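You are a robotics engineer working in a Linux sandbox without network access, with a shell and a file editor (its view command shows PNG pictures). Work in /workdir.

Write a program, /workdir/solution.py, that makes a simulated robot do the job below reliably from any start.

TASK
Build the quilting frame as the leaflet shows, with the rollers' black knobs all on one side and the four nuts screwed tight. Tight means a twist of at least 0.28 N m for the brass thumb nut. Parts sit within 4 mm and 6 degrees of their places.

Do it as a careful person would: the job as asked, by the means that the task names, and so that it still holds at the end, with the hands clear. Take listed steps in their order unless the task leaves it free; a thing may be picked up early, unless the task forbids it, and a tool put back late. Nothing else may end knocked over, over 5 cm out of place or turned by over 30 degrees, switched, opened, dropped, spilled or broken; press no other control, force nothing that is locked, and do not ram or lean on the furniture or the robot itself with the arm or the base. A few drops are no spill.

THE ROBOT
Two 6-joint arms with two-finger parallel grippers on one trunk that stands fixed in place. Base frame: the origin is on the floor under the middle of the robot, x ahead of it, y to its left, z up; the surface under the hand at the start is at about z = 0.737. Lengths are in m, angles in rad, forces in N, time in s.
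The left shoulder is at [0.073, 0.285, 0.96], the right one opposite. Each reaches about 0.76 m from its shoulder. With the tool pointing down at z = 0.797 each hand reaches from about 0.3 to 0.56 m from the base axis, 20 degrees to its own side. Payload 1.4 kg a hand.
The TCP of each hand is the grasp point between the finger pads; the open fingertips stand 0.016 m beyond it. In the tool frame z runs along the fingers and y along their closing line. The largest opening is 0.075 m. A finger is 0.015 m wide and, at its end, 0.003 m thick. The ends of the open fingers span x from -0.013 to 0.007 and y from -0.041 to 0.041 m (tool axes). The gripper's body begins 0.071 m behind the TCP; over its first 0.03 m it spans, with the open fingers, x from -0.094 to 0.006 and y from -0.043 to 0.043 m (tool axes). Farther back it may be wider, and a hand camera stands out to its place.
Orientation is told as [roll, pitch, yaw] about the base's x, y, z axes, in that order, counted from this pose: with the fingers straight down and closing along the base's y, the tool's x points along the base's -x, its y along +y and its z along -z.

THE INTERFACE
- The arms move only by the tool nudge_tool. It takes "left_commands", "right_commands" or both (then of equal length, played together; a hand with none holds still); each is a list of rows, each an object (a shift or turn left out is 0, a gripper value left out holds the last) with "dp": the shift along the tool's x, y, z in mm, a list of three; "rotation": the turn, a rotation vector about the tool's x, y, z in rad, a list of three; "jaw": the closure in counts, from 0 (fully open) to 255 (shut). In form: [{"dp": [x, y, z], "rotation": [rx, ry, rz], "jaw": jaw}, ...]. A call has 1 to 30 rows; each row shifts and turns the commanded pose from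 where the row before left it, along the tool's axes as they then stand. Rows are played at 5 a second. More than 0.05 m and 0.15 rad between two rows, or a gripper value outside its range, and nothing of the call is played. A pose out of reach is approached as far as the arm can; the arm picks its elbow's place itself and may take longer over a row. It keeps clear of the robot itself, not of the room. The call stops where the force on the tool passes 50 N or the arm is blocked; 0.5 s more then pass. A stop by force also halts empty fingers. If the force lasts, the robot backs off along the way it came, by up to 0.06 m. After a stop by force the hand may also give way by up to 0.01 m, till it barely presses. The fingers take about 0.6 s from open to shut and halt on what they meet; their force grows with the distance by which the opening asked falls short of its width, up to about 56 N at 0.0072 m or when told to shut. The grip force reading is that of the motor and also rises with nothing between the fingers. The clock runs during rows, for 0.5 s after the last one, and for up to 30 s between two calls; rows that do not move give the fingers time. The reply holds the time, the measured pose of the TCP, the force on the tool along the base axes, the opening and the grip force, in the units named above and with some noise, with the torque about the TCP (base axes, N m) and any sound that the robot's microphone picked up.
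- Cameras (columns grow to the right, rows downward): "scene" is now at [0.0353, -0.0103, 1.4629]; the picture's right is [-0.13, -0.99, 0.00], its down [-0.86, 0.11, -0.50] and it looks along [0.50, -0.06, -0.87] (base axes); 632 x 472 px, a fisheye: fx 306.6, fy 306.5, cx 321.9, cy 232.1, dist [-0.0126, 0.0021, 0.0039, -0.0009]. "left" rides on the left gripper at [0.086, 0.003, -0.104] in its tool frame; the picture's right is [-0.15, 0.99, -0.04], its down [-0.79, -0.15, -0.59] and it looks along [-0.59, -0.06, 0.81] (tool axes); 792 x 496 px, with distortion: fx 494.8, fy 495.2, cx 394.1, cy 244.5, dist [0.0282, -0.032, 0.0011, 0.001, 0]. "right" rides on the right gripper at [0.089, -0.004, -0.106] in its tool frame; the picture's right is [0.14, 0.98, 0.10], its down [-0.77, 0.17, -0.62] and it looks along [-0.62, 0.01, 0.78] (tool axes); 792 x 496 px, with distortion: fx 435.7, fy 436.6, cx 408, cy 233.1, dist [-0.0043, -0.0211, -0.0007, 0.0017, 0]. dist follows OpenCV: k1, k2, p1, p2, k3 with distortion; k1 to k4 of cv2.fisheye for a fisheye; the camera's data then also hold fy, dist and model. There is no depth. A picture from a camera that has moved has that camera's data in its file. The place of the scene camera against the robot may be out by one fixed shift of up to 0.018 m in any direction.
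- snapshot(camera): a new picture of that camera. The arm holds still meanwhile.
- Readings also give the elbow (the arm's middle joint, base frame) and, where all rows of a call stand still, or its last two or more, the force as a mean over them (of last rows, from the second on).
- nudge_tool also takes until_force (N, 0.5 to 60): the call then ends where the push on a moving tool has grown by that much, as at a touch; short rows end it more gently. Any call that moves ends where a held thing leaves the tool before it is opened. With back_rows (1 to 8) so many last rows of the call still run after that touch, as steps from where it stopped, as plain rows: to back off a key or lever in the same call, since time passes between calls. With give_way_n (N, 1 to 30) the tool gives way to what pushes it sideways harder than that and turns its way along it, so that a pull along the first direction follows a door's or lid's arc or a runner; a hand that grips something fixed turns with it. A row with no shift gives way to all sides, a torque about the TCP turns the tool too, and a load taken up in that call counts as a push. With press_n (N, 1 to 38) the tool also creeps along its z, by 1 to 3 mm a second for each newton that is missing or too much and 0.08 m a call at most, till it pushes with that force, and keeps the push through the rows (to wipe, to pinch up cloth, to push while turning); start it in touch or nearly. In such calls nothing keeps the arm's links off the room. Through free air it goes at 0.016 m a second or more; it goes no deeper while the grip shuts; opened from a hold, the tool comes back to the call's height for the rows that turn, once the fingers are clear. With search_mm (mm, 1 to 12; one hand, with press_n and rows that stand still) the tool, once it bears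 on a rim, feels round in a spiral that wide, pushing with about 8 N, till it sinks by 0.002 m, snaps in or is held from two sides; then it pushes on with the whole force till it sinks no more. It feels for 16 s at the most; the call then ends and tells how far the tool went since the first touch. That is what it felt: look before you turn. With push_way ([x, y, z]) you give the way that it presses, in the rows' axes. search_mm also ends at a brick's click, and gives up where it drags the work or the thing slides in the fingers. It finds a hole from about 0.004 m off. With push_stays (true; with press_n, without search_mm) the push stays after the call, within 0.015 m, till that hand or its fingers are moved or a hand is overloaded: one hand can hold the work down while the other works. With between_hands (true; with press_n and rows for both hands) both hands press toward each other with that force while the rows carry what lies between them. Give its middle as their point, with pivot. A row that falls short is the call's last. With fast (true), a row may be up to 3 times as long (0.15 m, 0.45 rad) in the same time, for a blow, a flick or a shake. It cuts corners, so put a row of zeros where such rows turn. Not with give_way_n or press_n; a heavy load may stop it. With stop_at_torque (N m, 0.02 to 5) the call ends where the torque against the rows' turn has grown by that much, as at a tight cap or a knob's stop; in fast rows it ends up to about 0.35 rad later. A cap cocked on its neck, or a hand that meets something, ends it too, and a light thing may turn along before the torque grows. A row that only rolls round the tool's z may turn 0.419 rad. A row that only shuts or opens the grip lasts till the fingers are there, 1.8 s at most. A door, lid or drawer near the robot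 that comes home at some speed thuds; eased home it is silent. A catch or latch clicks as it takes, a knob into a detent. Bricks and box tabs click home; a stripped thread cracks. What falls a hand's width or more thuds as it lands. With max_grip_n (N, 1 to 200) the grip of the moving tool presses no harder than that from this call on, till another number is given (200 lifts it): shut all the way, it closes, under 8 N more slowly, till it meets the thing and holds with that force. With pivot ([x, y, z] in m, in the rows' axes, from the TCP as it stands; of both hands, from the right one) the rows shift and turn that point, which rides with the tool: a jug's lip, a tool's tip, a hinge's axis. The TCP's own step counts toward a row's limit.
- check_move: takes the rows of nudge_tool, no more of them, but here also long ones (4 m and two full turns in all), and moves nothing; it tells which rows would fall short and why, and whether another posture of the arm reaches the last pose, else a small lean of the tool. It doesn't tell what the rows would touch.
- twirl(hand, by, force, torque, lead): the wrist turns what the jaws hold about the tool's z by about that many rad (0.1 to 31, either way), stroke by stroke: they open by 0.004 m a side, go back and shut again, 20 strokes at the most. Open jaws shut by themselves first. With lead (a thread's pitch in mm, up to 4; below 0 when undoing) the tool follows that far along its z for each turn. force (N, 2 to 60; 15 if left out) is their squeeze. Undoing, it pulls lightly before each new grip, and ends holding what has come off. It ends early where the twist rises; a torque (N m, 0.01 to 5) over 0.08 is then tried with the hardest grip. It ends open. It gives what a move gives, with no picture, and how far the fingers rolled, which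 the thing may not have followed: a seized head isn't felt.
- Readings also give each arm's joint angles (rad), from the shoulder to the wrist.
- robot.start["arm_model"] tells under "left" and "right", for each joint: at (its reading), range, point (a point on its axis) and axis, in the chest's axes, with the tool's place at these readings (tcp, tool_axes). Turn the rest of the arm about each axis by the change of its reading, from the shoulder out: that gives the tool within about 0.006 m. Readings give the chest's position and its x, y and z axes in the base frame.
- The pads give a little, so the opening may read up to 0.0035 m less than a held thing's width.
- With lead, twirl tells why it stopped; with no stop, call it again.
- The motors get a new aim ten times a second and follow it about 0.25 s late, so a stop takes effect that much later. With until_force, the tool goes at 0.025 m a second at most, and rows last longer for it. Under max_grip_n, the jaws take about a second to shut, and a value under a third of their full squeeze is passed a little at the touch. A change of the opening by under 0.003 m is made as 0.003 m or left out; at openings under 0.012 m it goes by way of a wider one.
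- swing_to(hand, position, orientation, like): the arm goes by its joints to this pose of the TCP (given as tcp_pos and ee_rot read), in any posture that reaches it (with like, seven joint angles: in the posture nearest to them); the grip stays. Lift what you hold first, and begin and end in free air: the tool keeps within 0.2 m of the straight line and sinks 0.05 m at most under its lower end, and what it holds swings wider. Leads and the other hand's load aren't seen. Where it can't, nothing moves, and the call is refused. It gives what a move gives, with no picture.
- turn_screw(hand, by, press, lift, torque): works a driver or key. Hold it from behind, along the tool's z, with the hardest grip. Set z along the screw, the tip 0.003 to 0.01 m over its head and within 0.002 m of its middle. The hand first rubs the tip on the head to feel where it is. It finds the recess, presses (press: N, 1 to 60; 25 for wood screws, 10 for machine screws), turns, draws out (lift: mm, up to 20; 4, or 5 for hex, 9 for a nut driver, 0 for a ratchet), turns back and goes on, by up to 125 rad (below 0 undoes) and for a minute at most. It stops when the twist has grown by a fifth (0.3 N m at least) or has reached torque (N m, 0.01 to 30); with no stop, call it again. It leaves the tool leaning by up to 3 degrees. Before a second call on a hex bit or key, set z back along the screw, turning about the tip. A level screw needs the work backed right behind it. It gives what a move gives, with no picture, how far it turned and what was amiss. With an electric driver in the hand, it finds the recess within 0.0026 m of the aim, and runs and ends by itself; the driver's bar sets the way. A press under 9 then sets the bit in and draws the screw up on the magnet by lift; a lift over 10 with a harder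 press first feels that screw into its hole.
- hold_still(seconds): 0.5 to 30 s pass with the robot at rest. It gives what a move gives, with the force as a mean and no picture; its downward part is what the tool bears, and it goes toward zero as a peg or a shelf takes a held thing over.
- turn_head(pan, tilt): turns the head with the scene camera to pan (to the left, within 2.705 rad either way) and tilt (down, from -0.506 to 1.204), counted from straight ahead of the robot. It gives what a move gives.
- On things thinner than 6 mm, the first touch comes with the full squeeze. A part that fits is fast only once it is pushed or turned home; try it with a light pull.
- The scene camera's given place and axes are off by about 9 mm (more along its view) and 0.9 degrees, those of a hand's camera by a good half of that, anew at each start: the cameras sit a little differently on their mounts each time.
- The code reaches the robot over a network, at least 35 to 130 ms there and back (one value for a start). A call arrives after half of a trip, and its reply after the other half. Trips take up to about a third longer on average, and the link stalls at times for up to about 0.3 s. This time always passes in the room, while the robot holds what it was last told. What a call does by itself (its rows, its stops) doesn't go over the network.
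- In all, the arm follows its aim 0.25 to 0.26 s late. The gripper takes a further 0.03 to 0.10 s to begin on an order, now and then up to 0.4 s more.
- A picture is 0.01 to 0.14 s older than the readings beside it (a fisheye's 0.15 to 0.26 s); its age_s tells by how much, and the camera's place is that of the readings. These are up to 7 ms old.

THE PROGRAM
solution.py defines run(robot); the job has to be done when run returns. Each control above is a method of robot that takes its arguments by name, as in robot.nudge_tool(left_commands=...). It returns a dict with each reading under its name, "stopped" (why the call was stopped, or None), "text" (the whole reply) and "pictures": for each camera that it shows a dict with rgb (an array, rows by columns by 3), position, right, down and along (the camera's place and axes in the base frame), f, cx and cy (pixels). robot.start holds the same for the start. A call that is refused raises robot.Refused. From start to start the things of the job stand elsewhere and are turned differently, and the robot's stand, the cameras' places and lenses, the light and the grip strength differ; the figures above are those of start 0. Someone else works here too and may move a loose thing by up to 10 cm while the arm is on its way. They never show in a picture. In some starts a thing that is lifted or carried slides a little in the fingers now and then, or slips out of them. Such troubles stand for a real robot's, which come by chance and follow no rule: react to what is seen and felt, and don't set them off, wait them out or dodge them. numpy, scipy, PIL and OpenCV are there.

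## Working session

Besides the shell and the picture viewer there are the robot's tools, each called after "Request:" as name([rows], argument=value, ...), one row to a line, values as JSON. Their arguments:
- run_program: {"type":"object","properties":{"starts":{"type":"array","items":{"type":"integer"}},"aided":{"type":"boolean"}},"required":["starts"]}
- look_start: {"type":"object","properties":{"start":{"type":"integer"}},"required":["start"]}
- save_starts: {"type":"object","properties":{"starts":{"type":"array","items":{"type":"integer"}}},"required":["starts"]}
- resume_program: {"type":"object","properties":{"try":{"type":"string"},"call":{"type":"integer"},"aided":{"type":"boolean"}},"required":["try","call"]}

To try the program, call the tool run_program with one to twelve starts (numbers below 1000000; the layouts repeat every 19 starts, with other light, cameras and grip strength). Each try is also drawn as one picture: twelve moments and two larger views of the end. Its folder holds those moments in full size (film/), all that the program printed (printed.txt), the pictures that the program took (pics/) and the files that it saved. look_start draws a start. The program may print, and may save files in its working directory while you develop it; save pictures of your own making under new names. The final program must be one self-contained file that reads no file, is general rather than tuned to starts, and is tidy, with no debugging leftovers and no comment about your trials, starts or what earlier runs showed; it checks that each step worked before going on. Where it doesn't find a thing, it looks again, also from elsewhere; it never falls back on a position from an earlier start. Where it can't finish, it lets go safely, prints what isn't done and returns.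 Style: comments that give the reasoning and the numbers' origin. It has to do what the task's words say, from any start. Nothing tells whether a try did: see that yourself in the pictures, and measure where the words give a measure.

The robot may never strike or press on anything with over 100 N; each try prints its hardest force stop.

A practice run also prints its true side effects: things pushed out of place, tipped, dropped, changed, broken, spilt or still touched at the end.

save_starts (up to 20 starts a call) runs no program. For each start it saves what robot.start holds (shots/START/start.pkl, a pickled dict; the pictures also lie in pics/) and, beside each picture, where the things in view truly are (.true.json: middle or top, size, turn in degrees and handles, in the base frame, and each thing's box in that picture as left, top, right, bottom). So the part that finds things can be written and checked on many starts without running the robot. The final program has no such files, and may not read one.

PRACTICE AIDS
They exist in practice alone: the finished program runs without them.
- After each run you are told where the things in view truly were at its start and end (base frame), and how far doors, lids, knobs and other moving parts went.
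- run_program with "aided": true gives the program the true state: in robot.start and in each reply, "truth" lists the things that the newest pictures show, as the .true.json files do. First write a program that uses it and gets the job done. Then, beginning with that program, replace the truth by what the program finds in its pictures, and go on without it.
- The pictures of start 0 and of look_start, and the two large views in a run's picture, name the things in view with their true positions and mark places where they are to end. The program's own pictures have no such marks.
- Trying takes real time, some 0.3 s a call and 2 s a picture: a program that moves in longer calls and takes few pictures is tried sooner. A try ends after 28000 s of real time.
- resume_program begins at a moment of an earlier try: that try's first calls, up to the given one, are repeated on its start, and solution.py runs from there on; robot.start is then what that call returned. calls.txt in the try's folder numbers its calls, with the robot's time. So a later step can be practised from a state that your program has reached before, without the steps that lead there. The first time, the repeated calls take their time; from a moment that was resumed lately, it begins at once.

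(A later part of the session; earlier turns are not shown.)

```bash
cd /workdir && sed -n 420,760p src/g_job.py
```

```text
            spots += [Place('leg', w.base, p.relative, p.entry) for p in self.places[3::-1] if not p.part and p is not place]
        if part.kind == 'keeper':
            height = LEG_BODY + RAIL_HEIGHT - NOTCH_DEPTH + (AXLE + ROLLER_DIAMETER + KEEPER_HEIGHT) / 2
            spots.append(Place('keeper', w.base, flat([0, 0, height * MM])))
        arms = [min(w.arms, key=lambda arm: norm(arm.foot - M[:2, 3])) for M in (part.pose, w.where(place))]
        ways = [] if part.kind == 'leg' and not roll else [(arms, roll, 0 * EX)]
        if roll and part.kind != 'leg':
            ways.insert(0, (arms[:1], roll - np.pi / 2, SHORT_OF_FLAT[part.kind][int(roll > 2)] * DEG * EX))
        if part.parent in w.arms and ways:  # if it has swung between the pads, it can go down end first
            ways += [([part.parent], roll, k * turn_of(self.grip.relative @ part.relative)) for k in (1, -1)]
        for way in ways:
            spots += itertools.islice(self.planner.free_spots(part, *way), 24 if roll else 10)
        return spots

    def shove(self, part):
        """Slide a part to where it can be gripped; False if that cannot be done."""
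        w, plan = self.world, self.planner.shove(part)
        if not plan:
            return False
        _, arm, M, shift, notch = plan
        print('TAKE shove', part.kind, plan[0], arm.name, np.arccos(-M[2, 2]) / DEG, shift * 1000, notch)
        relative = inverse(part.pose) @ M
        arm.jaws(0, 12)
        self.approach(part, arm, relative, (.012, .004))
        arm.settle(shifted(part.pose @ relative, notch * .004 * EZ), PADS, (2, 2, 1.5, 40, 40, 40), tries=3)
        for goal in (part.pose @ relative, shifted(part.pose @ relative, shift)):
            arm.move(goal, .005, -4 * EZ if notch else None)
        w.put(part, part.parent, shifted(part.pose, shift), SHOVE)
        w.forget(part)  # it may have turned or stayed behind
        self.rise(arm, .04)
        self.finder.parts(self.view(part.pose[:3, 3]))
        return True

    def approach(self, part, arm, relative, heights):
        """Come down on a pose on a part by way of some heights, looking before each."""
        w = self.world
        self.travel(arm, shifted(part.pose @ relative, .04 * EZ))
        for height in heights:
            before = part.pose
            picture = w.look(arm, {w.base: SHOVE, part: TUMBLE})
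            if part.match < GOOD_MATCH - .05 and part.seen > 8:
                w.forget(part)
                raise Trouble(f'a {part.kind} is no longer where it was')
            if height == heights[0]:
                self.finder.review(picture, part)
            if norm(difference(part.pose, before) * [1, 1, 1, .02, .02, .06]) > .008:
                raise Trouble(f'a {part.kind} has moved')
            goal = shifted(part.pose @ relative, height * EZ)
            if self.planner.hand_gap(arm, arm.q, part.pose @ relative, arm.opening, (part,), wary=False) < -.002:
                raise Trouble(f'there is less room round a {part.kind} than it seemed')
            arm.move(goal, .007)
            if height == heights[0]:
                self.line_up(arm, goal)

    @staticmethod
    def line_up(arm, goal):
        """Before the fingertips go down beside a part: one that lands on it can flick it away."""
        if norm(arm.settle(goal, PADS, (1.6, 1.6, 3, 50, 50, 50), tries=4)[:3]) > .007:
            raise Trouble(f'the {arm.name} hand does not get where it should')

    def take(self, part, arm, grip):
        w = self.world
        arm.jaws(grip.opening)
        self.approach(part, arm, grip.relative, (.016, .004))
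        side = 1 if grip.opening - grip.width < .012 else 1.6
        miss = arm.settle(part.pose @ grip.relative, PADS, (side, side, 1, 25, 25, 25), tries=4)
        if norm(miss[:3]) > .005:
            raise Trouble(f'the hand does not get to a {part.kind}')
        # Shut gently first, so that the part is centred and not flicked away.
        arm.jaws(0, 12)
        arm.jaws(0)
        if not -.004 < arm.opening - grip.width < .002:
            arm.jaws(grip.opening)
            w.forget(part)
            raise Trouble(f'the grip missed a {part.kind}')
        w.refresh()
        w.put(part, arm, self.squared(arm, part, grip), np.array([.8, .4, .8, 8 + 500 * grip.askew, 14, 8]) * 1e-3)
        arm.held, self.grip = part, grip
        self.rise(arm, .025 + (STUD * w.mm if part.pose[2, 3] > w.base.pose[2, 3] + .06 else 0), .005)
        self.check_grip(arm)

    @staticmethod
    def squared(arm, part, grip):
        """A part's pose once the pads have centred it and turned it square to themselves."""
        relative, planned = inverse(arm.pose) @ part.pose, inverse(grip.relative)
        relative = turned(relative, np.cross(relative[:3, :3] @ grip.relative[:3, 1], EY), 0 * EZ)
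        relative[1, 3] = planned[1, 3]
        return arm.pose @ relative

    def check_grip(self, arm, loaded=False, suspects=None):
        """See how the part sits in the fingers now."""
        w, part = self.world, arm.held
        if arm.opening < self.grip.width / 2:
            raise Trouble(f'a {part.kind} slipped out of the fingers')
        w.loosen(part, SLIP / 12)
        before, slips = w.save(), {part: SLIP, **(suspects or {})}
        if self.watcher:
            w.look(self.watcher, slips)
        picture = w.look(arm, suspects if self.watcher else slips, loaded)
        if self.watcher and part.match < GOOD_MATCH - .1:  # the other hand took something behind it for the part
            w.restore(before)
            w.absorb(picture, slips, loaded)

    def put(self, arm, place):
        """Bring the held part over its place, lower it in, let go and see how it sits."""
        w, part = self.world, arm.held
        symmetry = self.planner.best_turn(arm, place, self.grip.opening)
        if symmetry is None:
            raise Trouble(f'a {part.kind} cannot be put down with this grip')
        work = Lowering(w, arm, place, symmetry, functools.partial(self.check_grip, arm))
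        self.travel(arm, work.above(work.entry + .016))
        if place.entry and part.kind == 'leg':
            self.watcher = self.watch(arm)
        self.check_grip(arm, suspects={w.base: SHOVE})
        if not place.entry:
            work.lower()
        elif sum((b.match - .4) * b.seen for b in w.family(w.base)) < -3:
            raise Trouble('the base is no longer where it was')
        elif not work.insert([0]):
            if part.kind in BARS:  # a bar hides both studs from its hand's camera
                self.watcher = self.watch(arm)
            if not work.insert(range(1, 9)):
                self.rise(arm, work.entry + .012 + np.ptp(apply(part.pose, work.holes)[:, 2]) - work.height(), .004)
                raise Trouble(f'a {part.kind} does not go in')
        self.let_go(arm, place)
        self.check_put(arm, part, place, symmetry)

    def let_go(self, arm, place):
        w, part = self.world, arm.held
        arm.follow([arm.q], 0 * EZ)  # takes the load off
        arm.jaws(self.grip.opening)
        arm.held = None
        w.put(part, place.parent, part.pose, TUMBLE)
        w.loosen(w.base, spread(1, 0, 0, .4))
        if place.landing is not place:
            # Out from under the part.  Should it come along on the lower pad, it is tipped off while low.
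            arm.move(shifted(arm.pose, -.025 * arm.pose[:3, 2]), .005)
            arm.jaws(self.grip.opening + .006)
            M = arm.true_pose(arm.q)
            M = turned(M, .5 * np.cross(M[:3, 1], unit(M[:3, 1] * [1, 1, 0])), apply(M, PADS))
            if arm.line(M) and self.planner.hand_gap(arm, arm.q, M, arm.opening, (part,)) > 0:
                arm.move(M)
        self.rise(arm, .035)

    def check_put(self, arm, part, place, symmetry):
        """See whether a part has stayed where it was put; if that is in doubt, also from elsewhere."""
        w, suspects = self.world, {self.world.base: SHOVE, part: TUMBLE}
        deviations = spread(.6, 1.5, .7, 2 * (part.kind == 'leg')) if place.entry else spread(2, .5, 0, 2)
        # What was felt to go home can hardly be elsewhere, even if it shows poorly, dark on dark.
        for second, least in enumerate((GOOD_MATCH, .35 if place.entry else GOOD_MATCH - .05)):
            w.put(part, place.parent, w.where(place.landing) @ symmetry, deviations)
            if second:
                self.view(part.pose[:3, 3], suspects, swing=.4)
            else:
                w.look(arm, suspects)
            there = part.match > least or second and part.seen < 8
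            if there and (not place.entry or self.adopt(part, place)):
                return
        if not there:
            w.forget(part)
        raise Trouble(f'a {part.kind} does not sit right' if there else f'a {part.kind} is not where it was put')

    def adopt(self, part, place):
        """Whether a part sits in a place; the seat then tells its pose better than a picture does."""
        M = min(self.planner.goals(place), key=lambda M: norm(difference(part.pose, M)))
        if part.kind == 'nut':  # it may be anywhere down its thread
            M = shifted(M, np.clip((part.pose - M)[2, 3], -THREAD * MM, 0) * EZ)
        axis = 0 if part.kind == 'roller' else 2
        print('      sits', difference(part.pose, M) * 1000, part.match) if norm((part.pose - M)[:3, 3]) < .03 else 0
        if norm((part.pose - M)[:3, 3]) > .0028 or norm((part.pose - M)[:3, axis]) > 2.5 * DEG:
            return False
        self.world.put(part, place.parent, M, spread(.35, .8 if part.kind == 'nut' else .1, .05, 2 * (part.kind == 'leg')))
        place.part = part
        return True

    # --- the steps
    def fill(self, place):
        for _ in range(5):
            if not self.holder():
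                self.search(place.kind)
            if arm := self.holder():
                self.put(arm, self.fitting(arm, [place]) or self.fitting(arm, self.relay_spots(arm.held, place)) or place)
            elif any(self.adopt(part, place) for part in self.loose(place.kind)):
                return
            elif plan := self.choose(place):
                arm, grip, target, part = plan
                print('TAKE', part.kind, self.places.index(place), arm.name, target is place, np.arccos(-(part.pose @ grip.relative)[2, 2]) / DEG, grip.width)
                self.take(part, arm, grip)
                self.put(arm, target)
            elif not any(self.shove(part) for part in self.loose(place.kind)):
                for part in self.loose(place.kind):  # perhaps they lie otherwise than it seemed
                    self.finder.review(self.view(part.pose[:3, 3], {part: TUMBLE}), part)
                raise Trouble(f'there is no way to get a {place.kind} to its place')
            if place.part:
                return
        raise Trouble(f'a {place.kind} does not get to its place')

    def holder(self):
        return next((arm for arm in self.world.arms if arm.held), None)

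    def fitting(self, arm, places):
        """The first of some places at which a hand can put down what it holds."""
        return next((p for p in places if self.planner.best_turn(arm, p, self.grip.opening) is not None), None)

    def screw(self, place, firmly):
        w, nut = self.world, place.part
        for arm in w.arms:
            if norm(arm.pose[:3, 3] - nut.pose[:3, 3]) > .1:
                self.park(arm)
        work = Screwing(w, self.planner, place)
        print('SCREW', work.arm.name, np.array([work.tilt, work.first, work.last]) / DEG, work.gap())
        work.arm.jaws(NUT_OPENING)
        self.travel(work.arm, shifted(work.hold(work.yaw), .02 * EZ))
        w.look(work.arm, {w.base: SHOVE})
        if nut.match < GOOD_MATCH - .1:
            place.part = None
            self.confirm(nut, spread(0, 4, 0, 0))
            place.part = nut
            self.travel(work.arm, shifted(work.hold(work.yaw), .02 * EZ))
            work.arm.jaws(NUT_OPENING)
        self.line_up(work.arm, shifted(work.hold(work.yaw), .018 * EZ))
        work.arm.move(work.hold(work.yaw), .005)
        if work.gap() > .6 * MM:
            work.run_down()
        if firmly:
            work.make_tight()
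        self.rise(work.arm, .035)
        w.loosen(w.base, spread(1, 0, 0, .5))  # a firm twist can turn it a little
        w.look(work.arm, {w.base: SHOVE})

    def fit(self, place, firmly=False):
        if not place.part:
            self.fill(place)
        if place.kind == 'nut' and not place.tight:
            self.screw(place, firmly)

    def prepare(self):
        """A rail that no grip could take straight to its place is first laid ready, while no leg
        stands in the hand's way."""
        w, planner = self.world, self.planner
        places = [place for place in self.places if place.kind == 'rail']
        self.empty_hands()
        for _ in range(5):
            self.search('rail')
            self.stand_back()
            before = w.save()
            for leg, socket in zip(w.known('leg'), self.places):
                w.put(leg, w.base, w.where(socket), np.zeros(6))
            rails = [rail for rail in w.known('rail') if not any(planner.transfer(rail, place) for place in places)]
            w.restore(before)
            self.stand_back()
            for rail in rails:
                place = places[int(apply(inverse(w.base.pose), rail.pose[:3, 3])[1] < .1)]
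                plan = planner.relay(rail, place, self.relay_spots(rail, place), np.inf)
                if plan:
                    print('TAKE early', plan[0], plan[1].name, np.arccos(-(rail.pose @ plan[2].relative)[2, 2]) / DEG, plan[2].width)
                    self.take(rail, *plan[1:3])
                    self.put(plan[1], plan[3])
                if plan or self.shove(rail):
                    break
            else:
                return

    def recover(self):
        """After trouble: note what has fallen, get the hands clear, and see where the base is."""
        w = self.world
        for arm in w.arms:
            if arm.held and arm.opening < self.grip.width / 2:
                w.forget(arm.held)
                arm.held = None
            if not arm.held and arm.value('grip_force') > 5:  # it stopped while it gripped something
                arm.jaws(arm.opening + .014)
            w.refresh()
            for _ in range(2):
                if self.planner.hand_gap(arm, arm.q, arm.pose, arm.opening, load=arm.held) < .01:
                    self.rise(arm, .035, .005)
        self.overview({w.base: spread(40, 0, 0, 8)})

    def persist(self, step, *arguments):
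        """Try a step till it works, eight times at the most."""
        for attempt in itertools.count():
            try:
                if attempt and self.world.known():
                    self.recover()
                return step(*arguments)
            except Trouble as trouble:
                if attempt == 7:
                    raise
                print(f'Trying again, as {trouble}.')

    def build(self):
        """The nuts get their firm twist last, when no loose part is left for the base to turn against."""
        self.persist(self.survey)
        try:
            self.persist(self.prepare)
        except Trouble as trouble:
            print(f'Going on with a rail not laid ready, as {trouble}.')
            self.persist(self.recover)
            self.persist(self.empty_hands)
        for place in self.places:
            self.persist(self.fit, place)
        for place in self.places[-4:]:
            self.persist(self.fit, place, True)

    def empty_hands(self):
        """Lay down what a hand still holds."""
        w, arm = self.world, self.holder()
        if arm:
            place = next(place for place in self.places if place.kind == arm.held.kind and not place.part)
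            spot = self.fitting(arm, self.relay_spots(arm.held, place)[::-1])
            with contextlib.suppress(Trouble):
                if spot:
                    self.put(arm, spot)
        if arm and arm.held:  # no spot suits its grip: straight down onto whatever is there
            while self.planner.hand_gap(arm, arm.q, arm.pose, arm.opening, load=arm.held) > .006:
                arm.move(shifted(arm.pose, -.006 * EZ))
                w.refresh()
            arm.jaws(self.grip.opening)
            w.put(arm.held, w.carrier(arm.held.pose), arm.held.pose, TUMBLE)
            arm.held = None
            self.rise(arm, .04)


def run(robot):
    builder = Builder(robot)
    try:
        builder.build()
    except Trouble as trouble:
        print(f'Giving up, as {trouble}.')
    try:
        builder.persist(builder.empty_hands)
        builder.persist(builder.stand_back)
    except Trouble as trouble:
        print(f'The hands may not be clear of the work, as {trouble}.')
    left = [f'{place.kind} {"tight" if place.part else "in place"}' for place in builder.places if not place.done]
    print('Not done: ' + ', '.join(left) + '.' if left else 'The frame is built and its four nuts are tight.')
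```

```bash
cd /workdir && cat src/d_world.py
```

```text
# ------------------------------------------------------------------------------------------
# The estimate of the scene
# ------------------------------------------------------------------------------------------
KIT = dict(board=1, base=1, leg=4, rail=2, roller=3, keeper=2, nut=4)
# A part in its place shows about 0.8 of its edges, one a few mm off 0.65, a wrong place 0.25.
GOOD_MATCH, CLEAR_MATCH = .55, .76


def spread(shift, height, tilt, yaw):
    """Standard deviations of a pose from mm and degrees."""
    return np.array([shift * MM, shift * MM, height * MM, tilt * DEG, tilt * DEG, yaw * DEG])


# How far a part is sought that may have slid between the pads, along the mat, or onto something.
SLIP = np.array([5 * MM, .7 * MM, 5 * MM, 1.5 * DEG, 6 * DEG, 1.5 * DEG])
SHOVE, TUMBLE = spread(8, 0, 0, 4), spread(7, 7, 6, 4)


def root_of(covariance):
    """L with L L' = covariance, leaving out the directions that are fixed."""
    values, vectors = np.linalg.eigh(covariance)
    free = values > 1e-13
    return vectors[:, free] * np.sqrt(values[free])


class World:
    """Kalman filter over the kit's scale, the head camera's error, both arms' errors and every
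    part's pose."""
    SCALE, HEAD = 0, slice(1, 7)

    def __init__(self, link):
        self.link, self.rng = link, np.random.default_rng(0)
        n = len(ARM_ERRORS)
        self.arms = [Arm(link, name, slice(7 + i * n, 7 + (i + 1) * n))
                     for i, name in enumerate(('left', 'right'))]
        kinds = [kind for kind, count in KIT.items() for _ in range(count)]
        first = 7 + 2 * n
        self.bodies = [Body(kind, slice(first + 6 * i, first + 6 * i + 6)) for i, kind in enumerate(kinds)]
        self.board, self.base = self.bodies[:2]
        self.scale, self.head = .965, np.zeros(6)
        self.P = np.diag(np.r_[.03, spread(9, 13, .7, .7), ARM_ERRORS, ARM_ERRORS,
                               np.zeros(6 * len(kinds))] ** 2)

    # --- book-keeping
    @property
    def mm(self):
        """One millimetre of the kit's drawing, in metres."""
        return self.scale * MM

    def known(self, kind=None):
        return [b for b in self.bodies if b.relative is not None and kind in (None, b.kind)]

    def missing(self, kind):
        return [b for b in self.bodies if b.relative is None and b.kind == kind]

    def on(self, parent, relative):
        """Pose in the base frame of a pose on a part, whose lengths go with the kit's scale."""
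        if parent is None:
            return relative
        factor = 1 if isinstance(parent, Arm) else self.scale
        return parent.pose @ pose(relative[:3, :3], relative[:3, 3] * factor)

    def other(self, arm):
        return self.arms[arm is self.arms[0]]

    def where(self, place):
        """A place's pose, moved along with the parts that it rests on."""
        offsets = [(s.part.relative - s.relative)[:3, 3] * [1, 1, 0] for s in place.supports if s.part]
        return self.on(place.parent, shifted(place.relative, np.mean(offsets or [0 * EZ], 0)))

    def floors(self, points):
        """The height of the table, the board or the base under each point."""
        heights = np.full(len(points), self.board.pose[2, 3] - BOARD_SIZE[2] * self.mm)
        for body, size in ((self.board, BOARD_SIZE), (self.base, BASE_SIZE)):
            if body.relative is not None:
                inside = abs(apply(inverse(body.pose), points)) < np.array(size) * self.mm / 2
                heights[inside[:, 0] & inside[:, 1]] = body.pose[2, 3]
        return heights

    def carrier(self, M):
        """The base or the board, whichever a loose part at M moves with."""
        return self.base if self.floors([M[:3, 3]])[0] > self.board.pose[2, 3] + .01 else self.board

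    def rest(self, kind, M):
        """M lowered or raised till a part there rests on what is under most of it."""
        points = apply(M, SKINS[kind] * self.scale)
        return shifted(M, EZ * (np.median(self.floors(points)) - points[:, 2].min()))

    def lifts(self, part, points):
        """How far each of a part's points has to rise to be above the ground and the low things on it."""
        eye = points.mean(0) + 5 * EZ
        depth = cast([b for b in self.known() if b is not part], eye, points - eye)[0]
        tops, floors = eye[2] + depth * (points[:, 2] - eye[2]), self.floors(points)
        return np.where(abs(tops - floors) < .045, tops, floors) - points[:, 2]

    def propped(self, part, M):
        """M raised and tilted till a long part there rests on the low things under it."""
        points = apply(M, SKINS[part.kind] * self.scale)
        axis, middle, lifts = M[:3, LONG_AXIS[part.kind]], points.mean(0), self.lifts(part, points)
        lift, slope = min(((lifts - (points - middle) @ axis * slope).max(), slope) for slope in np.arange(-.6, .61, .02))
        return shifted(turned(M, np.arctan(slope) * np.cross(axis, EZ), middle), lift * EZ)

    def refresh(self):
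        for arm in self.arms:
            arm.pose = arm.fingers.pose = arm.true_pose(arm.q)
        for body in self.known():
            body.pose, body.scale = self.on(body.parent, body.relative), self.scale

    def put(self, body, parent, M, deviations):
        """Believe that a body is at M, carried by parent; deviations are in the parent's axes."""
        self.refresh()
        relative = M if parent is None else inverse(parent.pose) @ M
        factor = self.scale if isinstance(parent, Body) else 1
        self.forget(body)
        body.parent, body.relative = parent, pose(relative[:3, :3], relative[:3, 3] / factor)
        self.loosen(body, deviations)
        self.refresh()

    def forget(self, body):
        body.parent = body.relative = None
        self.P[body.slot, :] = self.P[:, body.slot] = 0

    def loosen(self, body, deviations):
        self.P[body.slot, body.slot] += np.diag(np.square(deviations))

    def change(self, x):
        self.scale += x[self.SCALE]
        self.head = self.head + x[self.HEAD]
        for arm in self.arms:
            arm.errors = arm.errors + x[arm.slot]
        for body in self.known():
            body.relative = nudged(body.relative, x[body.slot])
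        self.refresh()

    def save(self):
        return (self.scale, self.head, self.P.copy(), [a.errors for a in self.arms],
                [(b.parent, b.relative, b.marks) for b in self.bodies])

    def restore(self, saved):
        self.scale, self.head, P, errors, beliefs = saved
        self.P = P.copy()
        for arm, e in zip(self.arms, errors):
            arm.errors = e
        for body, belief in zip(self.bodies, beliefs):
            body.parent, body.relative, body.marks = belief
        self.refresh()

    # --- how the state moves what a picture shows
    def twist(self, thing):
        """Twist of an arm's or a body's origin for each state."""
        J = np.zeros((6, len(self.P)))
        if isinstance(thing, Arm):
            J[:, thing.slot] = thing.error_jacobian()
            return J
        axes = np.eye(3)
        if thing.parent is not None:
            axes, r = thing.parent.pose[:3, :3], thing.pose[:3, 3] - thing.parent.pose[:3, 3]
            J = lever(r) @ self.twist(thing.parent)
            if isinstance(thing.parent, Body):
                J[:3, self.SCALE] += r / self.scale
        if thing.slot:
            J[:, thing.slot] = lever(np.zeros(3), axes)
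        return J

    def aim_camera(self, picture):
        """Set a picture's true pose; returns its twist for each state."""
        arm = picture.arm
        if arm is None:
            picture.pose = picture.read @ nudged(np.eye(4), self.head)
            J = np.zeros((6, len(self.P)))
            J[:, self.HEAD] = lever(np.zeros(3), picture.read[:3, :3])
            return J
        picture.pose = arm.pose @ nudged(arm.camera, arm.errors[CAMERA])
        J = lever(picture.pose[:3, 3] - arm.pose[:3, 3]) @ self.twist(arm)
        J[:, arm.slot][:, CAMERA] = lever(np.zeros(3), arm.pose[:3, :3])
        return J

    def scenery(self, picture):
        """All that can show in a picture; the arms are rough blocks that only hide things."""
        bodies = self.known() + [DECK_SCREEN]
        for arm in self.arms:
            if arm is picture.arm or arm.held:
                bodies.append(arm.fingers)
            if arm is picture.arm:
                continue
            joints = arm.chain(arm.q)[1]
            hand = Body('robot', solids=[box([-40, 0, -140 if arm.held else -90], [120, 140, 220], UNKNOWN),
                                         box([60, 0, -115], [100, 50, 50], UNKNOWN)])
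            hand.pose = arm.pose
            bodies.append(hand)
            for a, b in zip(joints[1:4], joints[2:5]):
                limb = Body('robot', solids=[box([0, 0, 0], [norm(b - a) / MM + 90, 100, 100], UNKNOWN)])
                limb.pose = pose(Rotation.align_vectors([b - a], [EX])[0].as_matrix(), (a + b) / 2)
                bodies.append(limb)
        return bodies

    def predict(self, picture, scenery, wanted):
        """The edges of the wanted bodies, and their pixel shifts for each state."""
        camera = self.aim_camera(picture)
        edges = Edges(picture, scenery, wanted)
        motion = np.zeros((len(edges.body), 2, len(self.P)))
        for i in np.unique(edges.body):
            body, k = scenery[i], edges.body == i
            r, slope = edges.points[k] - body.pose[:3, 3], edges.slope[k]
            relative = self.twist(body) - lever(body.pose[:3, 3] - picture.pose[:3, 3]) @ camera
            motion[k] = np.concatenate([slope, np.cross(r[:, None], slope)], 2) @ relative
            if body.slot:
                motion[k, :, self.SCALE] += np.einsum('nij,nj->ni', slope, r) / self.scale
        return edges, motion

    def fit(self, picture, scenery, wanted, attempt=0):
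        """One Kalman update from the edges of the wanted bodies; sets their marks."""
        L = root_of(self.P)
        z = np.zeros(L.shape[1])  # the change so far, in units of the prior's spread
        for body in wanted:
            body.marks = 0.0, 0.0, 0.0
        for stage in ('wide', 'rough', 'fine')[0 if attempt else 1:]:
            edges, motion = self.predict(picture, scenery, wanted)
            if len(motion) < 8:
                self.change(-L @ z)
                return
            if stage == 'wide':
                step = edges.search(picture, motion @ L, self.rng, signed=attempt % 2)
            else:
                A = np.einsum('ni,nij->nj', edges.normals, motion) @ L
                sigmas = np.array([4, 3, 2.5, 2, 1.5] if stage == 'rough' else [2, 1.5, 1.2, 1.2])
                sigmas = sigmas * (.6 if picture.fisheye else 1)
                offsets, weights = edges.candidates(picture, int(2.5 * sigmas[0]) + 1)
                step = np.zeros(len(z))
                for i, sigma in enumerate(sigmas):
                    found, belief = nearest_edges(offsets, weights, A @ step, sigma)
                    if stage == 'fine' and i >= 2:
                        belief = belief * self.judge(scenery, edges, belief)
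                    # Neighbouring points share their errors, so none counts as better than 2 px.
                    w = belief / max(sigma, 2.0) ** 2
                    information = A.T @ (A * w[:, None]) + np.eye(len(z))
                    step = np.linalg.solve(information, A.T @ (w * found) - z)
            z = z + step
            self.change(L @ step)
        self.P = L @ np.linalg.solve(information, L.T)
        self.aim_camera(picture)

    @staticmethod
    def judge(scenery, edges, belief):
        """Rate each body by the share of its edges found, and say which points to trust.  A bar
        that is off lengthwise still shows its long edges, so its worst direction counts too."""
        trusted = np.zeros(len(belief), bool)
        for i in np.unique(edges.body):
            body, k = scenery[i], edges.body == i
            strength = edges.strength[k]
            ways = np.einsum('ni,nij->nj', edges.normals[k], edges.slope[k]) @ body.pose[:3, :3]
            weight = strength[:, None] * ways ** 2 / (ways ** 2).sum(1, keepdims=True)
            share = belief[k] @ strength / strength.sum()
            worst = ((belief[k] @ weight + 2 * share) / (weight.sum(0) + 2)).min()
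            # A nearly right shape still finds 45 % of its faint edges and 70 % of its clear ones.
            body.marks = (share + 2 * worst) / 3, strength.sum(), (belief[k] - .45 - .25 * strength).sum()
            trusted[k] = body.match > GOOD_MATCH - .1
        return trusted

    def fit_best(self, picture, scenery, wanted, tries):
        """Fit from where the bodies are believed to be; unless that is convincing, also from
        wide searches.  Leaves the best fit, or no change if none is any good; returns its match."""
        before, best = self.save(), None
        for attempt in range(tries + 1):
            self.restore(before)
            self.fit(picture, scenery, wanted, attempt)
            seen = sum(b.seen for b in wanted)
            score = sum(b.match * b.seen for b in wanted) / (seen + 1)
            if best is None or score > best[0]:
                best = score, self.save(), [b.marks for b in wanted]
            if best[0] > CLEAR_MATCH or seen == 0:
                break
        self.restore(best[1] if best[0] > GOOD_MATCH - .12 else before)
        for body, marks in zip(wanted, best[2]):
            body.marks = marks
        return best[0]

    # --- looking
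    def snapshot(self, arm=None):
        name = arm.name if arm else 'scene'
        picture = Picture(self.link.call('snapshot', camera=name)['pictures'][name], arm)
        if arm:
            arm.read(picture.read)
            arm.fingers.solids = finger_shapes(arm.opening)
        self.refresh()
        self.aim_camera(picture)
        return picture

    def doubt(self, body):
        """Roughly how far a body's ends may be from where they are believed, in m."""
        variance = np.diag(self.P)[body.slot]
        return np.sqrt(variance[:3].sum() + .06 ** 2 * variance[3:].sum())

    def age(self, arm, loaded):
        """Between pictures half of an arm's remainder fades and a new share comes in; a larger
        one if the hand presses on something, which bends the arm by a millimetre or two."""
        k = np.arange(len(self.P))[arm.slot][REMAINDER]
        arm.errors = arm.errors.copy()
        arm.errors[REMAINDER] /= 2
        self.P[k, :] /= 2
        self.P[:, k] /= 2
        self.P[k, k] += ARM_ERRORS[REMAINDER] ** 2 * (6 if loaded else .75) + arm.errors[REMAINDER] ** 2
        self.refresh()

    def family(self, body):
        return [b for b in self.known() if body in (b, b.parent)]

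    def absorb(self, picture, suspects=None, loaded=False):
        """Update everything from a picture.  The camera is fixed first, on what is well known,
        then each doubtful part is sought by itself.  suspects: for parts that may have slipped
        or been moved, how far to seek them unless they show clearly where they were."""
        scenery, arm, suspects = self.scenery(picture), picture.arm, suspects or {}
        if arm:
            self.age(arm, loaded)
            match = self.fit_best(picture, scenery, [arm.fingers], 0 if arm.calibrated else 8)
            arm.calibrated |= match > GOOD_MATCH
        else:
            self.P[self.HEAD, self.HEAD] += np.diag(spread(.5, .5, .1, .1) ** 2)
        groups = [self.family(b) for b in self.known()[1:] if b in suspects or self.doubt(b) > 3 * MM]
        steady = [b for b in self.known() if not any(b in group for group in groups)]
        self.fit_best(picture, scenery, steady, 3)
        for group in groups:
            before = self.save()
            match = self.fit_best(picture, scenery, group, 3)
            if group[0] in suspects and match < CLEAR_MATCH:
                stayed = self.save()
                self.restore(before)
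                self.loosen(group[0], suspects[group[0]])
                if self.fit_best(picture, scenery, group, 8) < max(match + .13, GOOD_MATCH):
                    self.restore(stayed)
        self.aim_camera(picture)

    def look(self, arm=None, suspects=None, loaded=False):
        picture = self.snapshot(arm)
        self.absorb(picture, suspects, loaded)
        return picture
```

```bash
cd /workdir && sed -n 95,314p src/a_geom.py
```

```text
    """6 x 6 map from a twist in the axes R to the twist of a point r away, in base axes."""
    M = np.zeros((6, 6))
    M[:3, :3] = M[3:, 3:] = R
    M[:3, 3:] = np.array([[0, r[2], -r[1]], [-r[2], 0, r[0]], [r[1], -r[0], 0]]) @ R
    return M


# ------------------------------------------------------------------------------------------
# Shapes
# ------------------------------------------------------------------------------------------
MAT, TABLE, DARK, LIGHT, BRASS, STEEL, CLOTH, BLACK, HOLE, FINGER, UNKNOWN = range(11)
# Warmth log(R/B) and lightness log(G) of each material's upper face, counted from the blue
# mat.  Only their steps across an edge are used, which colour cast and exposure don't change.
TONES = np.array([[0, 0], [.55, .8], [.6, .1], [.67, .65], [1.15, .55], [.22, .8], [.34, .65],
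                  [.27, -.35], [.72, -1.0], [.28, -.45], [0, 0]])
SIDE_SHADE = 0.6  # how much lower the lightness of an upright face is
# log(R/G), log(G/B) and log(G), again counted from the mat: medians over many pictures.
COLOURS = {MAT: (0, 0, 0), DARK: (.38, .35, 0), LIGHT: (.31, .47, .5), BRASS: (.33, .8, .2),
           CLOTH: (.14, .23, .75), FINGER: (.15, .2, -.5)}

# The kit in mm, measured from pictures, at its largest size; the filter finds each kit's scale.
BASE_SIZE, BASE_X = (200, 316, 20), 35
SOCKET_X, SOCKET_Y, SOCKET = 75, 132, 16.8
LEG_SIDE, LEG_BODY, TENON, STUD = 24, 70, 16, 47.7
BAR_LENGTH, BAR_WIDTH, RAIL_HEIGHT, KEEPER_HEIGHT = 184, 20, 24, 12
NOTCH_PITCH, NOTCH_WIDTH, NOTCH_DEPTH = 42, 13.3, 12.4
ROLLER_BODY, ROLLER_DIAMETER, AXLE, KNOB = 242, 24.1, 11.8, 28
NUT_DIAMETER, NUT_HEIGHT, NUT_HEAD = 27, 14, 9.5
NUT_ENTRY, PITCH = 4, 1.25  # how far a nut slips over its stud before the M8 thread takes
THREAD = STUD - NUT_ENTRY - RAIL_HEIGHT - KEEPER_HEIGHT  # how far it then has to be turned down
ROUNDING = .8  # the radius of the wooden parts' edges
BOARD_SIZE = 320, 860, 10
RACK_Y, RACK_PITCH, RACK_HEIGHT = -395.5, 70, 20
CRADLE_X, CRADLE_Y, CRADLE_PITCH, CRADLE_AXIS = -4.7, 335.5, 60, 18


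class Solid:
    """A convex piece of a body, with sample points along its edges."""

    def __init__(self, corners, material, points, tangents, axis=None):
        planes = ConvexHull(corners).equations
        self.planes = planes[np.unique(planes.round(6), axis=0, return_index=True)[1]]
        self.corners, self.material = corners, material
        self.points, self.tangents = points, tangents
        self.axis = axis  # of a cylinder
        self.middle = (corners.max(0) + corners.min(0)) / 2
        self.half = (corners.max(0) - corners.min(0)) / 2

    def insets(self, eye):
        """How far from the samples the edges show, as those of wooden blocks are rounded off."""
        if self.axis is not None or self.material not in (DARK, LIGHT):
            return 0 * self.points
        outward = np.sign(self.points - self.middle) * (abs(self.tangents) < .5)
        grazing = np.cross(self.tangents, self.points - eye) * outward
        grazing /= norm(grazing, axis=1, keepdims=True) + 1e-12
        outline = abs(grazing.sum(1, keepdims=True)) > 1
        return ROUNDING * MM * outward * (np.where(outline, abs(grazing), np.sqrt(.5)) - 1)


def fractions(length):
    """Where to sample an edge; short edges get denser samples, as they fix a part lengthwise."""
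    n = int(np.clip(1.6 * np.sqrt(length / MM), 2, 40))
    return np.arange(1, n + 1)[:, None] / (n + 1)


def block(corners, material):
    """A solid with a box's eight corners (mm), listed like binary numbers."""
    corners = np.array(corners, float) * MM
    points, tangents = [], []
    for i, bit in itertools.product(range(8), (1, 2, 4)):
        if not i & bit:
            along = corners[i + bit] - corners[i]
            points.append(corners[i] + fractions(norm(along)) * along)
            tangents.append(np.tile(unit(along), (len(points[-1]), 1)))
    return Solid(corners, material, np.vstack(points), np.vstack(tangents))


def box(middle, size, material):
    signs = np.array(list(itertools.product((-.5, .5), repeat=3)))
    return block(np.add(middle, signs * size), material)


def rod(middle, axis, length, diameter, material):
    E, angles = np.eye(3), np.arange(20) * np.pi / 10
    radial = np.outer(np.cos(angles), E[axis - 2]) + np.outer(np.sin(angles), E[axis - 1])
    rims = np.vstack([middle + radial * diameter / 2 + E[axis] * length * k for k in (-.5, .5)])
    tangents = np.tile(np.cross(E[axis], radial), (2, 1))
    return Solid(rims * MM, material, rims * MM, tangents, axis)


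def teeth(length, pitch, gap):
    """Middle and length of the four teeth that three notches leave of a bar."""
    ends = [-length / 2, *(k * pitch + s * gap for k in (-1, 0, 1) for s in (-.5, .5)), length / 2]
    return [((a + b) / 2, b - a) for a, b in zip(ends[::2], ends[1::2])]


def bores(height):
    """Holes are drawn as dark plugs that stand a hair proud."""
    return [rod([x, 0, 0], 2, height + .02, 9.6, HOLE) for x in (-SOCKET_X, SOCKET_X)]


def kit_shapes():
    """Origins: board and base on their top, a leg at its shoulder, the others in the middle."""
    length, width, thick = BOARD_SIZE
    board = [box([0, 0, -thick / 2 - .1], [length, width, thick - .2], UNKNOWN),
             box([0, 0, -.5], [length - 6, width - 6, 1], MAT),
             box([0, 0, -.6], [length, width, 1], TABLE),
             box([0, RACK_Y, RACK_HEIGHT / 2], [260, 36, RACK_HEIGHT], LIGHT)]
    for x in (CRADLE_X - SOCKET_Y, CRADLE_X + SOCKET_Y):
        board.append(box([x, CRADLE_Y, 6], [12, 164, 12], LIGHT))
        board += [box([x, CRADLE_Y + y, 18], [12, size, 12], LIGHT)
                  for y, size in teeth(164, CRADLE_PITCH, 13)]
    base = [box([0, 0, -BASE_SIZE[2] / 2], BASE_SIZE, DARK)]
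    base += [box([i * SOCKET_X, j * SOCKET_Y, -1], [SOCKET, SOCKET, 2.02], HOLE)
             for i in (-1, 1) for j in (-1, 1)]
    leg = [box([0, 0, LEG_BODY / 2], [LEG_SIDE, LEG_SIDE, LEG_BODY], LIGHT),
           box([0, 0, -TENON / 2], [TENON] * 3, LIGHT),
           rod([0, 0, LEG_BODY + STUD / 2], 2, STUD, 7.2, STEEL)]
    rail = [box([0, 0, -NOTCH_DEPTH / 2], [BAR_LENGTH, BAR_WIDTH, RAIL_HEIGHT - NOTCH_DEPTH], LIGHT)]
    rail += [box([x, 0, (RAIL_HEIGHT - NOTCH_DEPTH) / 2], [size, BAR_WIDTH, NOTCH_DEPTH], LIGHT)
             for x, size in teeth(BAR_LENGTH, NOTCH_PITCH, NOTCH_WIDTH)]
    keeper = [box([0, 0, 0], [BAR_LENGTH, BAR_WIDTH, KEEPER_HEIGHT], DARK)]
    roller = [rod([0, 0, 0], 0, 220, ROLLER_DIAMETER, CLOTH), rod([0, 0, 0], 0, ROLLER_BODY, 22.5, LIGHT),
              rod([-1, 0, 0], 0, 290, AXLE, LIGHT), rod([149.5, 0, 0], 0, 12, KNOB, BLACK)]
    nut = [rod([0, 0, (NUT_HEIGHT - NUT_HEAD) / 2], 2, NUT_HEAD, NUT_DIAMETER, BRASS),
           rod([0, 0, -NUT_HEAD / 2], 2, NUT_HEIGHT - NUT_HEAD, 16, BRASS),
           rod([0, 0, 0], 2, NUT_HEIGHT + .02, 8.4, HOLE)]
    return dict(board=board, base=base, leg=leg, rail=rail + bores(RAIL_HEIGHT),
                keeper=keeper + bores(KEEPER_HEIGHT), roller=roller, nut=nut)


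SHAPES = kit_shapes()
LONG_AXIS = dict(leg=2, rail=0, roller=0, keeper=0, nut=0)

# A finger's sections in the tool frame (mm), measured from its outline in the hand pictures:
# z, the heel's x, how far the heel lies behind the pad's plane, and the thickness.  The edge
# toward the camera is straight, at FINGER_FRONT.
FINGER_SECTIONS = [(16, -3, 0, 2.6), (-10.6, -28.8, .7, 7.4), (-45, -61, 3, 22.5), (-54, -94, 3, 24.5)]
FINGER_FRONT, FINGER_TIP = 7, 16
PADS = np.array([2.5, 0, 12]) * MM  # the middle of the pads' ends


def finger_shapes(opening):
    solids, half = [], opening / MM / 2
    for side in (-1, 1):
        for i, pair in enumerate(zip(FINGER_SECTIONS, FINGER_SECTIONS[1:])):
            corners = [[x, side * (half + y), z] for z, heel, recess, thick in pair
                       for x, inner in ((heel, recess), (FINGER_FRONT, 0)) for y in (inner, thick)]
            solids.append(block(corners, FINGER if i < 2 else UNKNOWN))
    return solids + [box([-43, 0, -88], [102, 2 * half + 56, 50], UNKNOWN)]


class Body:
    """A rigid thing.  Its pose is kept relative to what carries it: board, base or hand."""

    def __init__(self, kind, slot=None, solids=None):
        self.kind, self.slot = kind, slot
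        self.solids = SHAPES[kind] if solids is None else solids
        corners = np.vstack([s.corners for s in self.solids])
        self.bounds = (corners.max(0) + corners.min(0)) / 2, np.ptp(corners, axis=0) / 2
        self.parent, self.relative = None, None  # None while its place is unknown
        self.pose, self.scale = np.eye(4), 1.0   # in the base frame; kept by World.refresh
        self.marks = 0.0, 0.0, 0.0

    # From the last picture: the share of its edges that were found, how many clear edge points
    # should have shown, and how many more were found than a wrong shape would find.
    match = property(lambda self: self.marks[0])
    seen = property(lambda self: self.marks[1])
    evidence = property(lambda self: self.marks[2])

    def samples(self, eye, finest):
        """Edge points, with cylinders' outlines, their tangents, insets and solids' numbers.
        Holes that span less than the angle finest are left out."""
        eye, pieces = apply(inverse(self.pose), eye) / self.scale, []
        for i, solid in enumerate(self.solids):
            if solid.material == HOLE and 2 * solid.half[0] < finest * norm(eye - solid.middle):
                continue
            pieces.append((solid.points, solid.tangents, solid.insets(eye), [i] * len(solid.points)))
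            if solid.axis is not None:
                axis, radius = np.eye(3)[solid.axis], solid.half[solid.axis - 1]
                length = 2 * solid.half[solid.axis]
                toward = (eye - solid.middle) * (1 - axis)
                sine = min(radius / (norm(toward) + 1e-9), .99)
                across = np.cross(axis, unit(toward)) * np.sqrt(1 - sine ** 2)
                line = solid.middle + (fractions(length) - .5) * length * axis
                pieces += [(line + radius * (unit(toward) * sine + side * across), 0 * line + axis,
                            0 * line, [i] * len(line)) for side in (-1, 1)]
        points, tangents, insets, owner = (np.concatenate(column) for column in zip(*pieces))
        R = self.pose[:3, :3]
        return apply(self.pose, points * self.scale), tangents @ R.T, insets @ R.T, owner


# The plate under the arms; and with 15 mm added all round, as what it may hide from a camera.
DECK = box([0, 0, 822], [330, 880, 56], UNKNOWN)
DECK_SCREEN = Body('robot', solids=[box(DECK.middle / MM, 2 * (DECK.half / MM + 15), UNKNOWN)])


def cast(bodies, eye, rays):
    """First hit of each ray: depth, owner (100 * body + solid), material and normal."""
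    n, rays = len(rays), np.asarray(rays)
    depth, owner = np.full(n, 9.0), np.full(n, -1)
    material, normal = np.full(n, TABLE), np.tile(EZ, (n, 1))
    for b, body in enumerate(bodies):
        start = apply(inverse(body.pose), eye) / body.scale
        ways = rays @ body.pose[:3, :3] / body.scale + 1e-12
        corners = np.vstack([s.corners for s in body.solids])
        t0, t1 = (corners.min(0) - start) / ways, (corners.max(0) - start) / ways
        near = np.flatnonzero(np.minimum(t0, t1).max(1) <= np.maximum(t0, t1).min(1))
        for i, solid in enumerate(body.solids if len(near) else ()):
            slope = ways[near] @ solid.planes[:, :3].T + 1e-15
            t = -(solid.planes[:, :3] @ start + solid.planes[:, 3]) / slope
            entries = np.where(slope < 0, t, -9)
            entry = entries.max(1)
            hit = (entry <= np.where(slope > 0, t, 9).min(1)) & (entry > 0) & (entry < depth[near])
            k = near[hit]
            depth[k], owner[k], material[k] = entry[hit], 100 * b + i, solid.material
            normal[k] = solid.planes[entries[hit].argmax(1), :3] @ body.pose[:3, :3].T
    return depth, owner, material, normal
```

```bash
cd /workdir && cat dev/stub_drop.py; cat dev/scan2.py; cat dev/sm.sh
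```

```text
import sys; sys.path.insert(0,'/workdir/dev')
from dbg import *
KINDS=('leg','nut')
S=dict(h=None,n=0)
_follow=Arm.follow
def follow(a,path,force=None):
    if a.held and S['h'] is not None:
        zs=[a.true_pose(q)[2,3]-S['z'] for q in path]
        ks=[i for i,z in enumerate(zs) if z>S['h']] or ([int(np.argmax(np.array(zs)>max(zs)-.005))] if len(path)>16 or zs[-1]<max(zs)-.01 else [])
        if ks:
            S['h']=None; _follow(a,path[:ks[0]+1],force); o=a.opening
            a.jaws(o+.006); a.nudge([{'dp':[0,0,0]}]*3); a.jaws(0)
            print('! dropped',a.held.kind,'#%d'%a.link.robot.n,'from %.0f'%(zs[ks[0]]*1000),'opening %.1f'%(a.opening*1000))
            raise Trouble('TEST drop')
    return _follow(a,path,force)
Arm.follow=follow
_take=Builder.take
def take(s,part,arm,grip):
    if S.pop('arm',None):
        S['h']=S['rng'].uniform(.02,.12) if part.kind=='leg' else S['rng'].uniform(.05,.17)
    S['z']=(part.pose@grip.relative)[2,3]
    return _take(s,part,arm,grip)
Builder.take=take
class Enough(Exception): pass
_view=Builder.view
def view(s,*a,**k):
    S['n']+=1
    if S['n']>16: raise Enough('too many views')
    return _view(s,*a,**k)
Builder.view=view
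def main(robot):
    b=Builder(robot); w=b.world; S['rng']=np.random.default_rng(int(abs(robot.start['left_tcp_pos'][0])*1e6))
    b.persist(b.survey); t0=time.time()
    for p in b.places:
        if p.kind not in KINDS or any(not s.part for s in p.supports): continue
        if time.time()-t0>4200: break
        S.update(arm=True,n=0,h=None)
        try: b.persist(b.fill,p); print('! ok',p.kind)
        except (Trouble,Enough) as e:
            print('! FAILED',p.kind,'#%d'%b.link.robot.n,e); S['n']=0
            b.recover(); b.empty_hands()
            for m in w.missing(p.kind): m.kind='gone'
    b.stand_back()
def run(robot):
    out=sys.stdout; import io; sys.stdout=io.StringIO()
    logged(main)(robot); sys.stdout=out
    print(*[l.strip()[:80] for l in open('log.txt') if l.startswith(('! F','! C'))],'ok:',sum(l.startswith('! ok') for l in open('log.txt')))
import sys; sys.path.insert(0,'/workdir/dev')
from crop import *
from multiprocessing import Pool
cases=[c for c in pickle.load(open('/tmp/t34.pkl','rb')) if c[2]=='leg' and not(c[0][-3:]=='216' and c[1]>100) and (len(sys.argv)<2 or '%s:%d'%(c[0][-3:],c[1]) in sys.argv[1:])]
def one(c):
    run,n,kind,truth=c
    w,pic=load(run,n); F=Finder(w,[]); F.mat_colours=w.builder.finder.mat_colours; F.unexplained(pic)
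    truth=[(c,t) for c,t in truth if norm(c-pic.pose[:3,3])<.5 and pic.inside(pic.project(c),30)]
    if not truth: return
    b=w.missing('leg')[0]; f=quiet(F.choose,pic,F.scan(pic,b),4)
    if not f: return '%s:%d NONE %s'%(run[-3:],n,[t for _,t in truth]),None
    c,t=min(truth,key=lambda x:norm(x[0]-b.pose[:3,3])); e=(apply(b.pose,[0,0,.0508*w.scale])-c)*1000; te=np.arccos(b.pose[2,2])/DEG
    bad=norm(e)>12 or abs(te-t)>10; im=crop(w,pic,b,260,200); cv2.putText(im,'%s:%d'%(run[-3:],n),(5,15),0,.5,(0,255,255),1)
    return '%s:%d %s%.0fmm %d/%d m%.2f e%.0f'%(run[-3:],n,'BAD '*int(bad),norm(e),te,t,b.match,b.evidence),im if bad else None
R=[r for r in Pool(2).map(one,cases,1) if r]; print(*[r[0] for r in R],sep='; '); ims=[r[1] for r in R if r[1] is not None]
if ims: sheet(ims,6)
#!/bin/bash
# compact log: one line per TAKE/SCREW
grep -v "^         try" /workdir/runs/$1/log.txt | awk '/^  look/{n=$2; next} /^TAKE|^SCREW/{printf "\n%s %s", n, $0; next} /stroke/{s=$0; next} {if(s!=""){printf ";%s",s; s=""}; printf ";%s %s", ($1=="Trying"?n:""), substr($0,1,110)}' | tr -s ' ' | sed -E 's/([0-9]\.[0-9]{2})[0-9]+/\1/g; s/the commanded pose[^;]*//g; s/Trying again, as/!!/g'; echo
```

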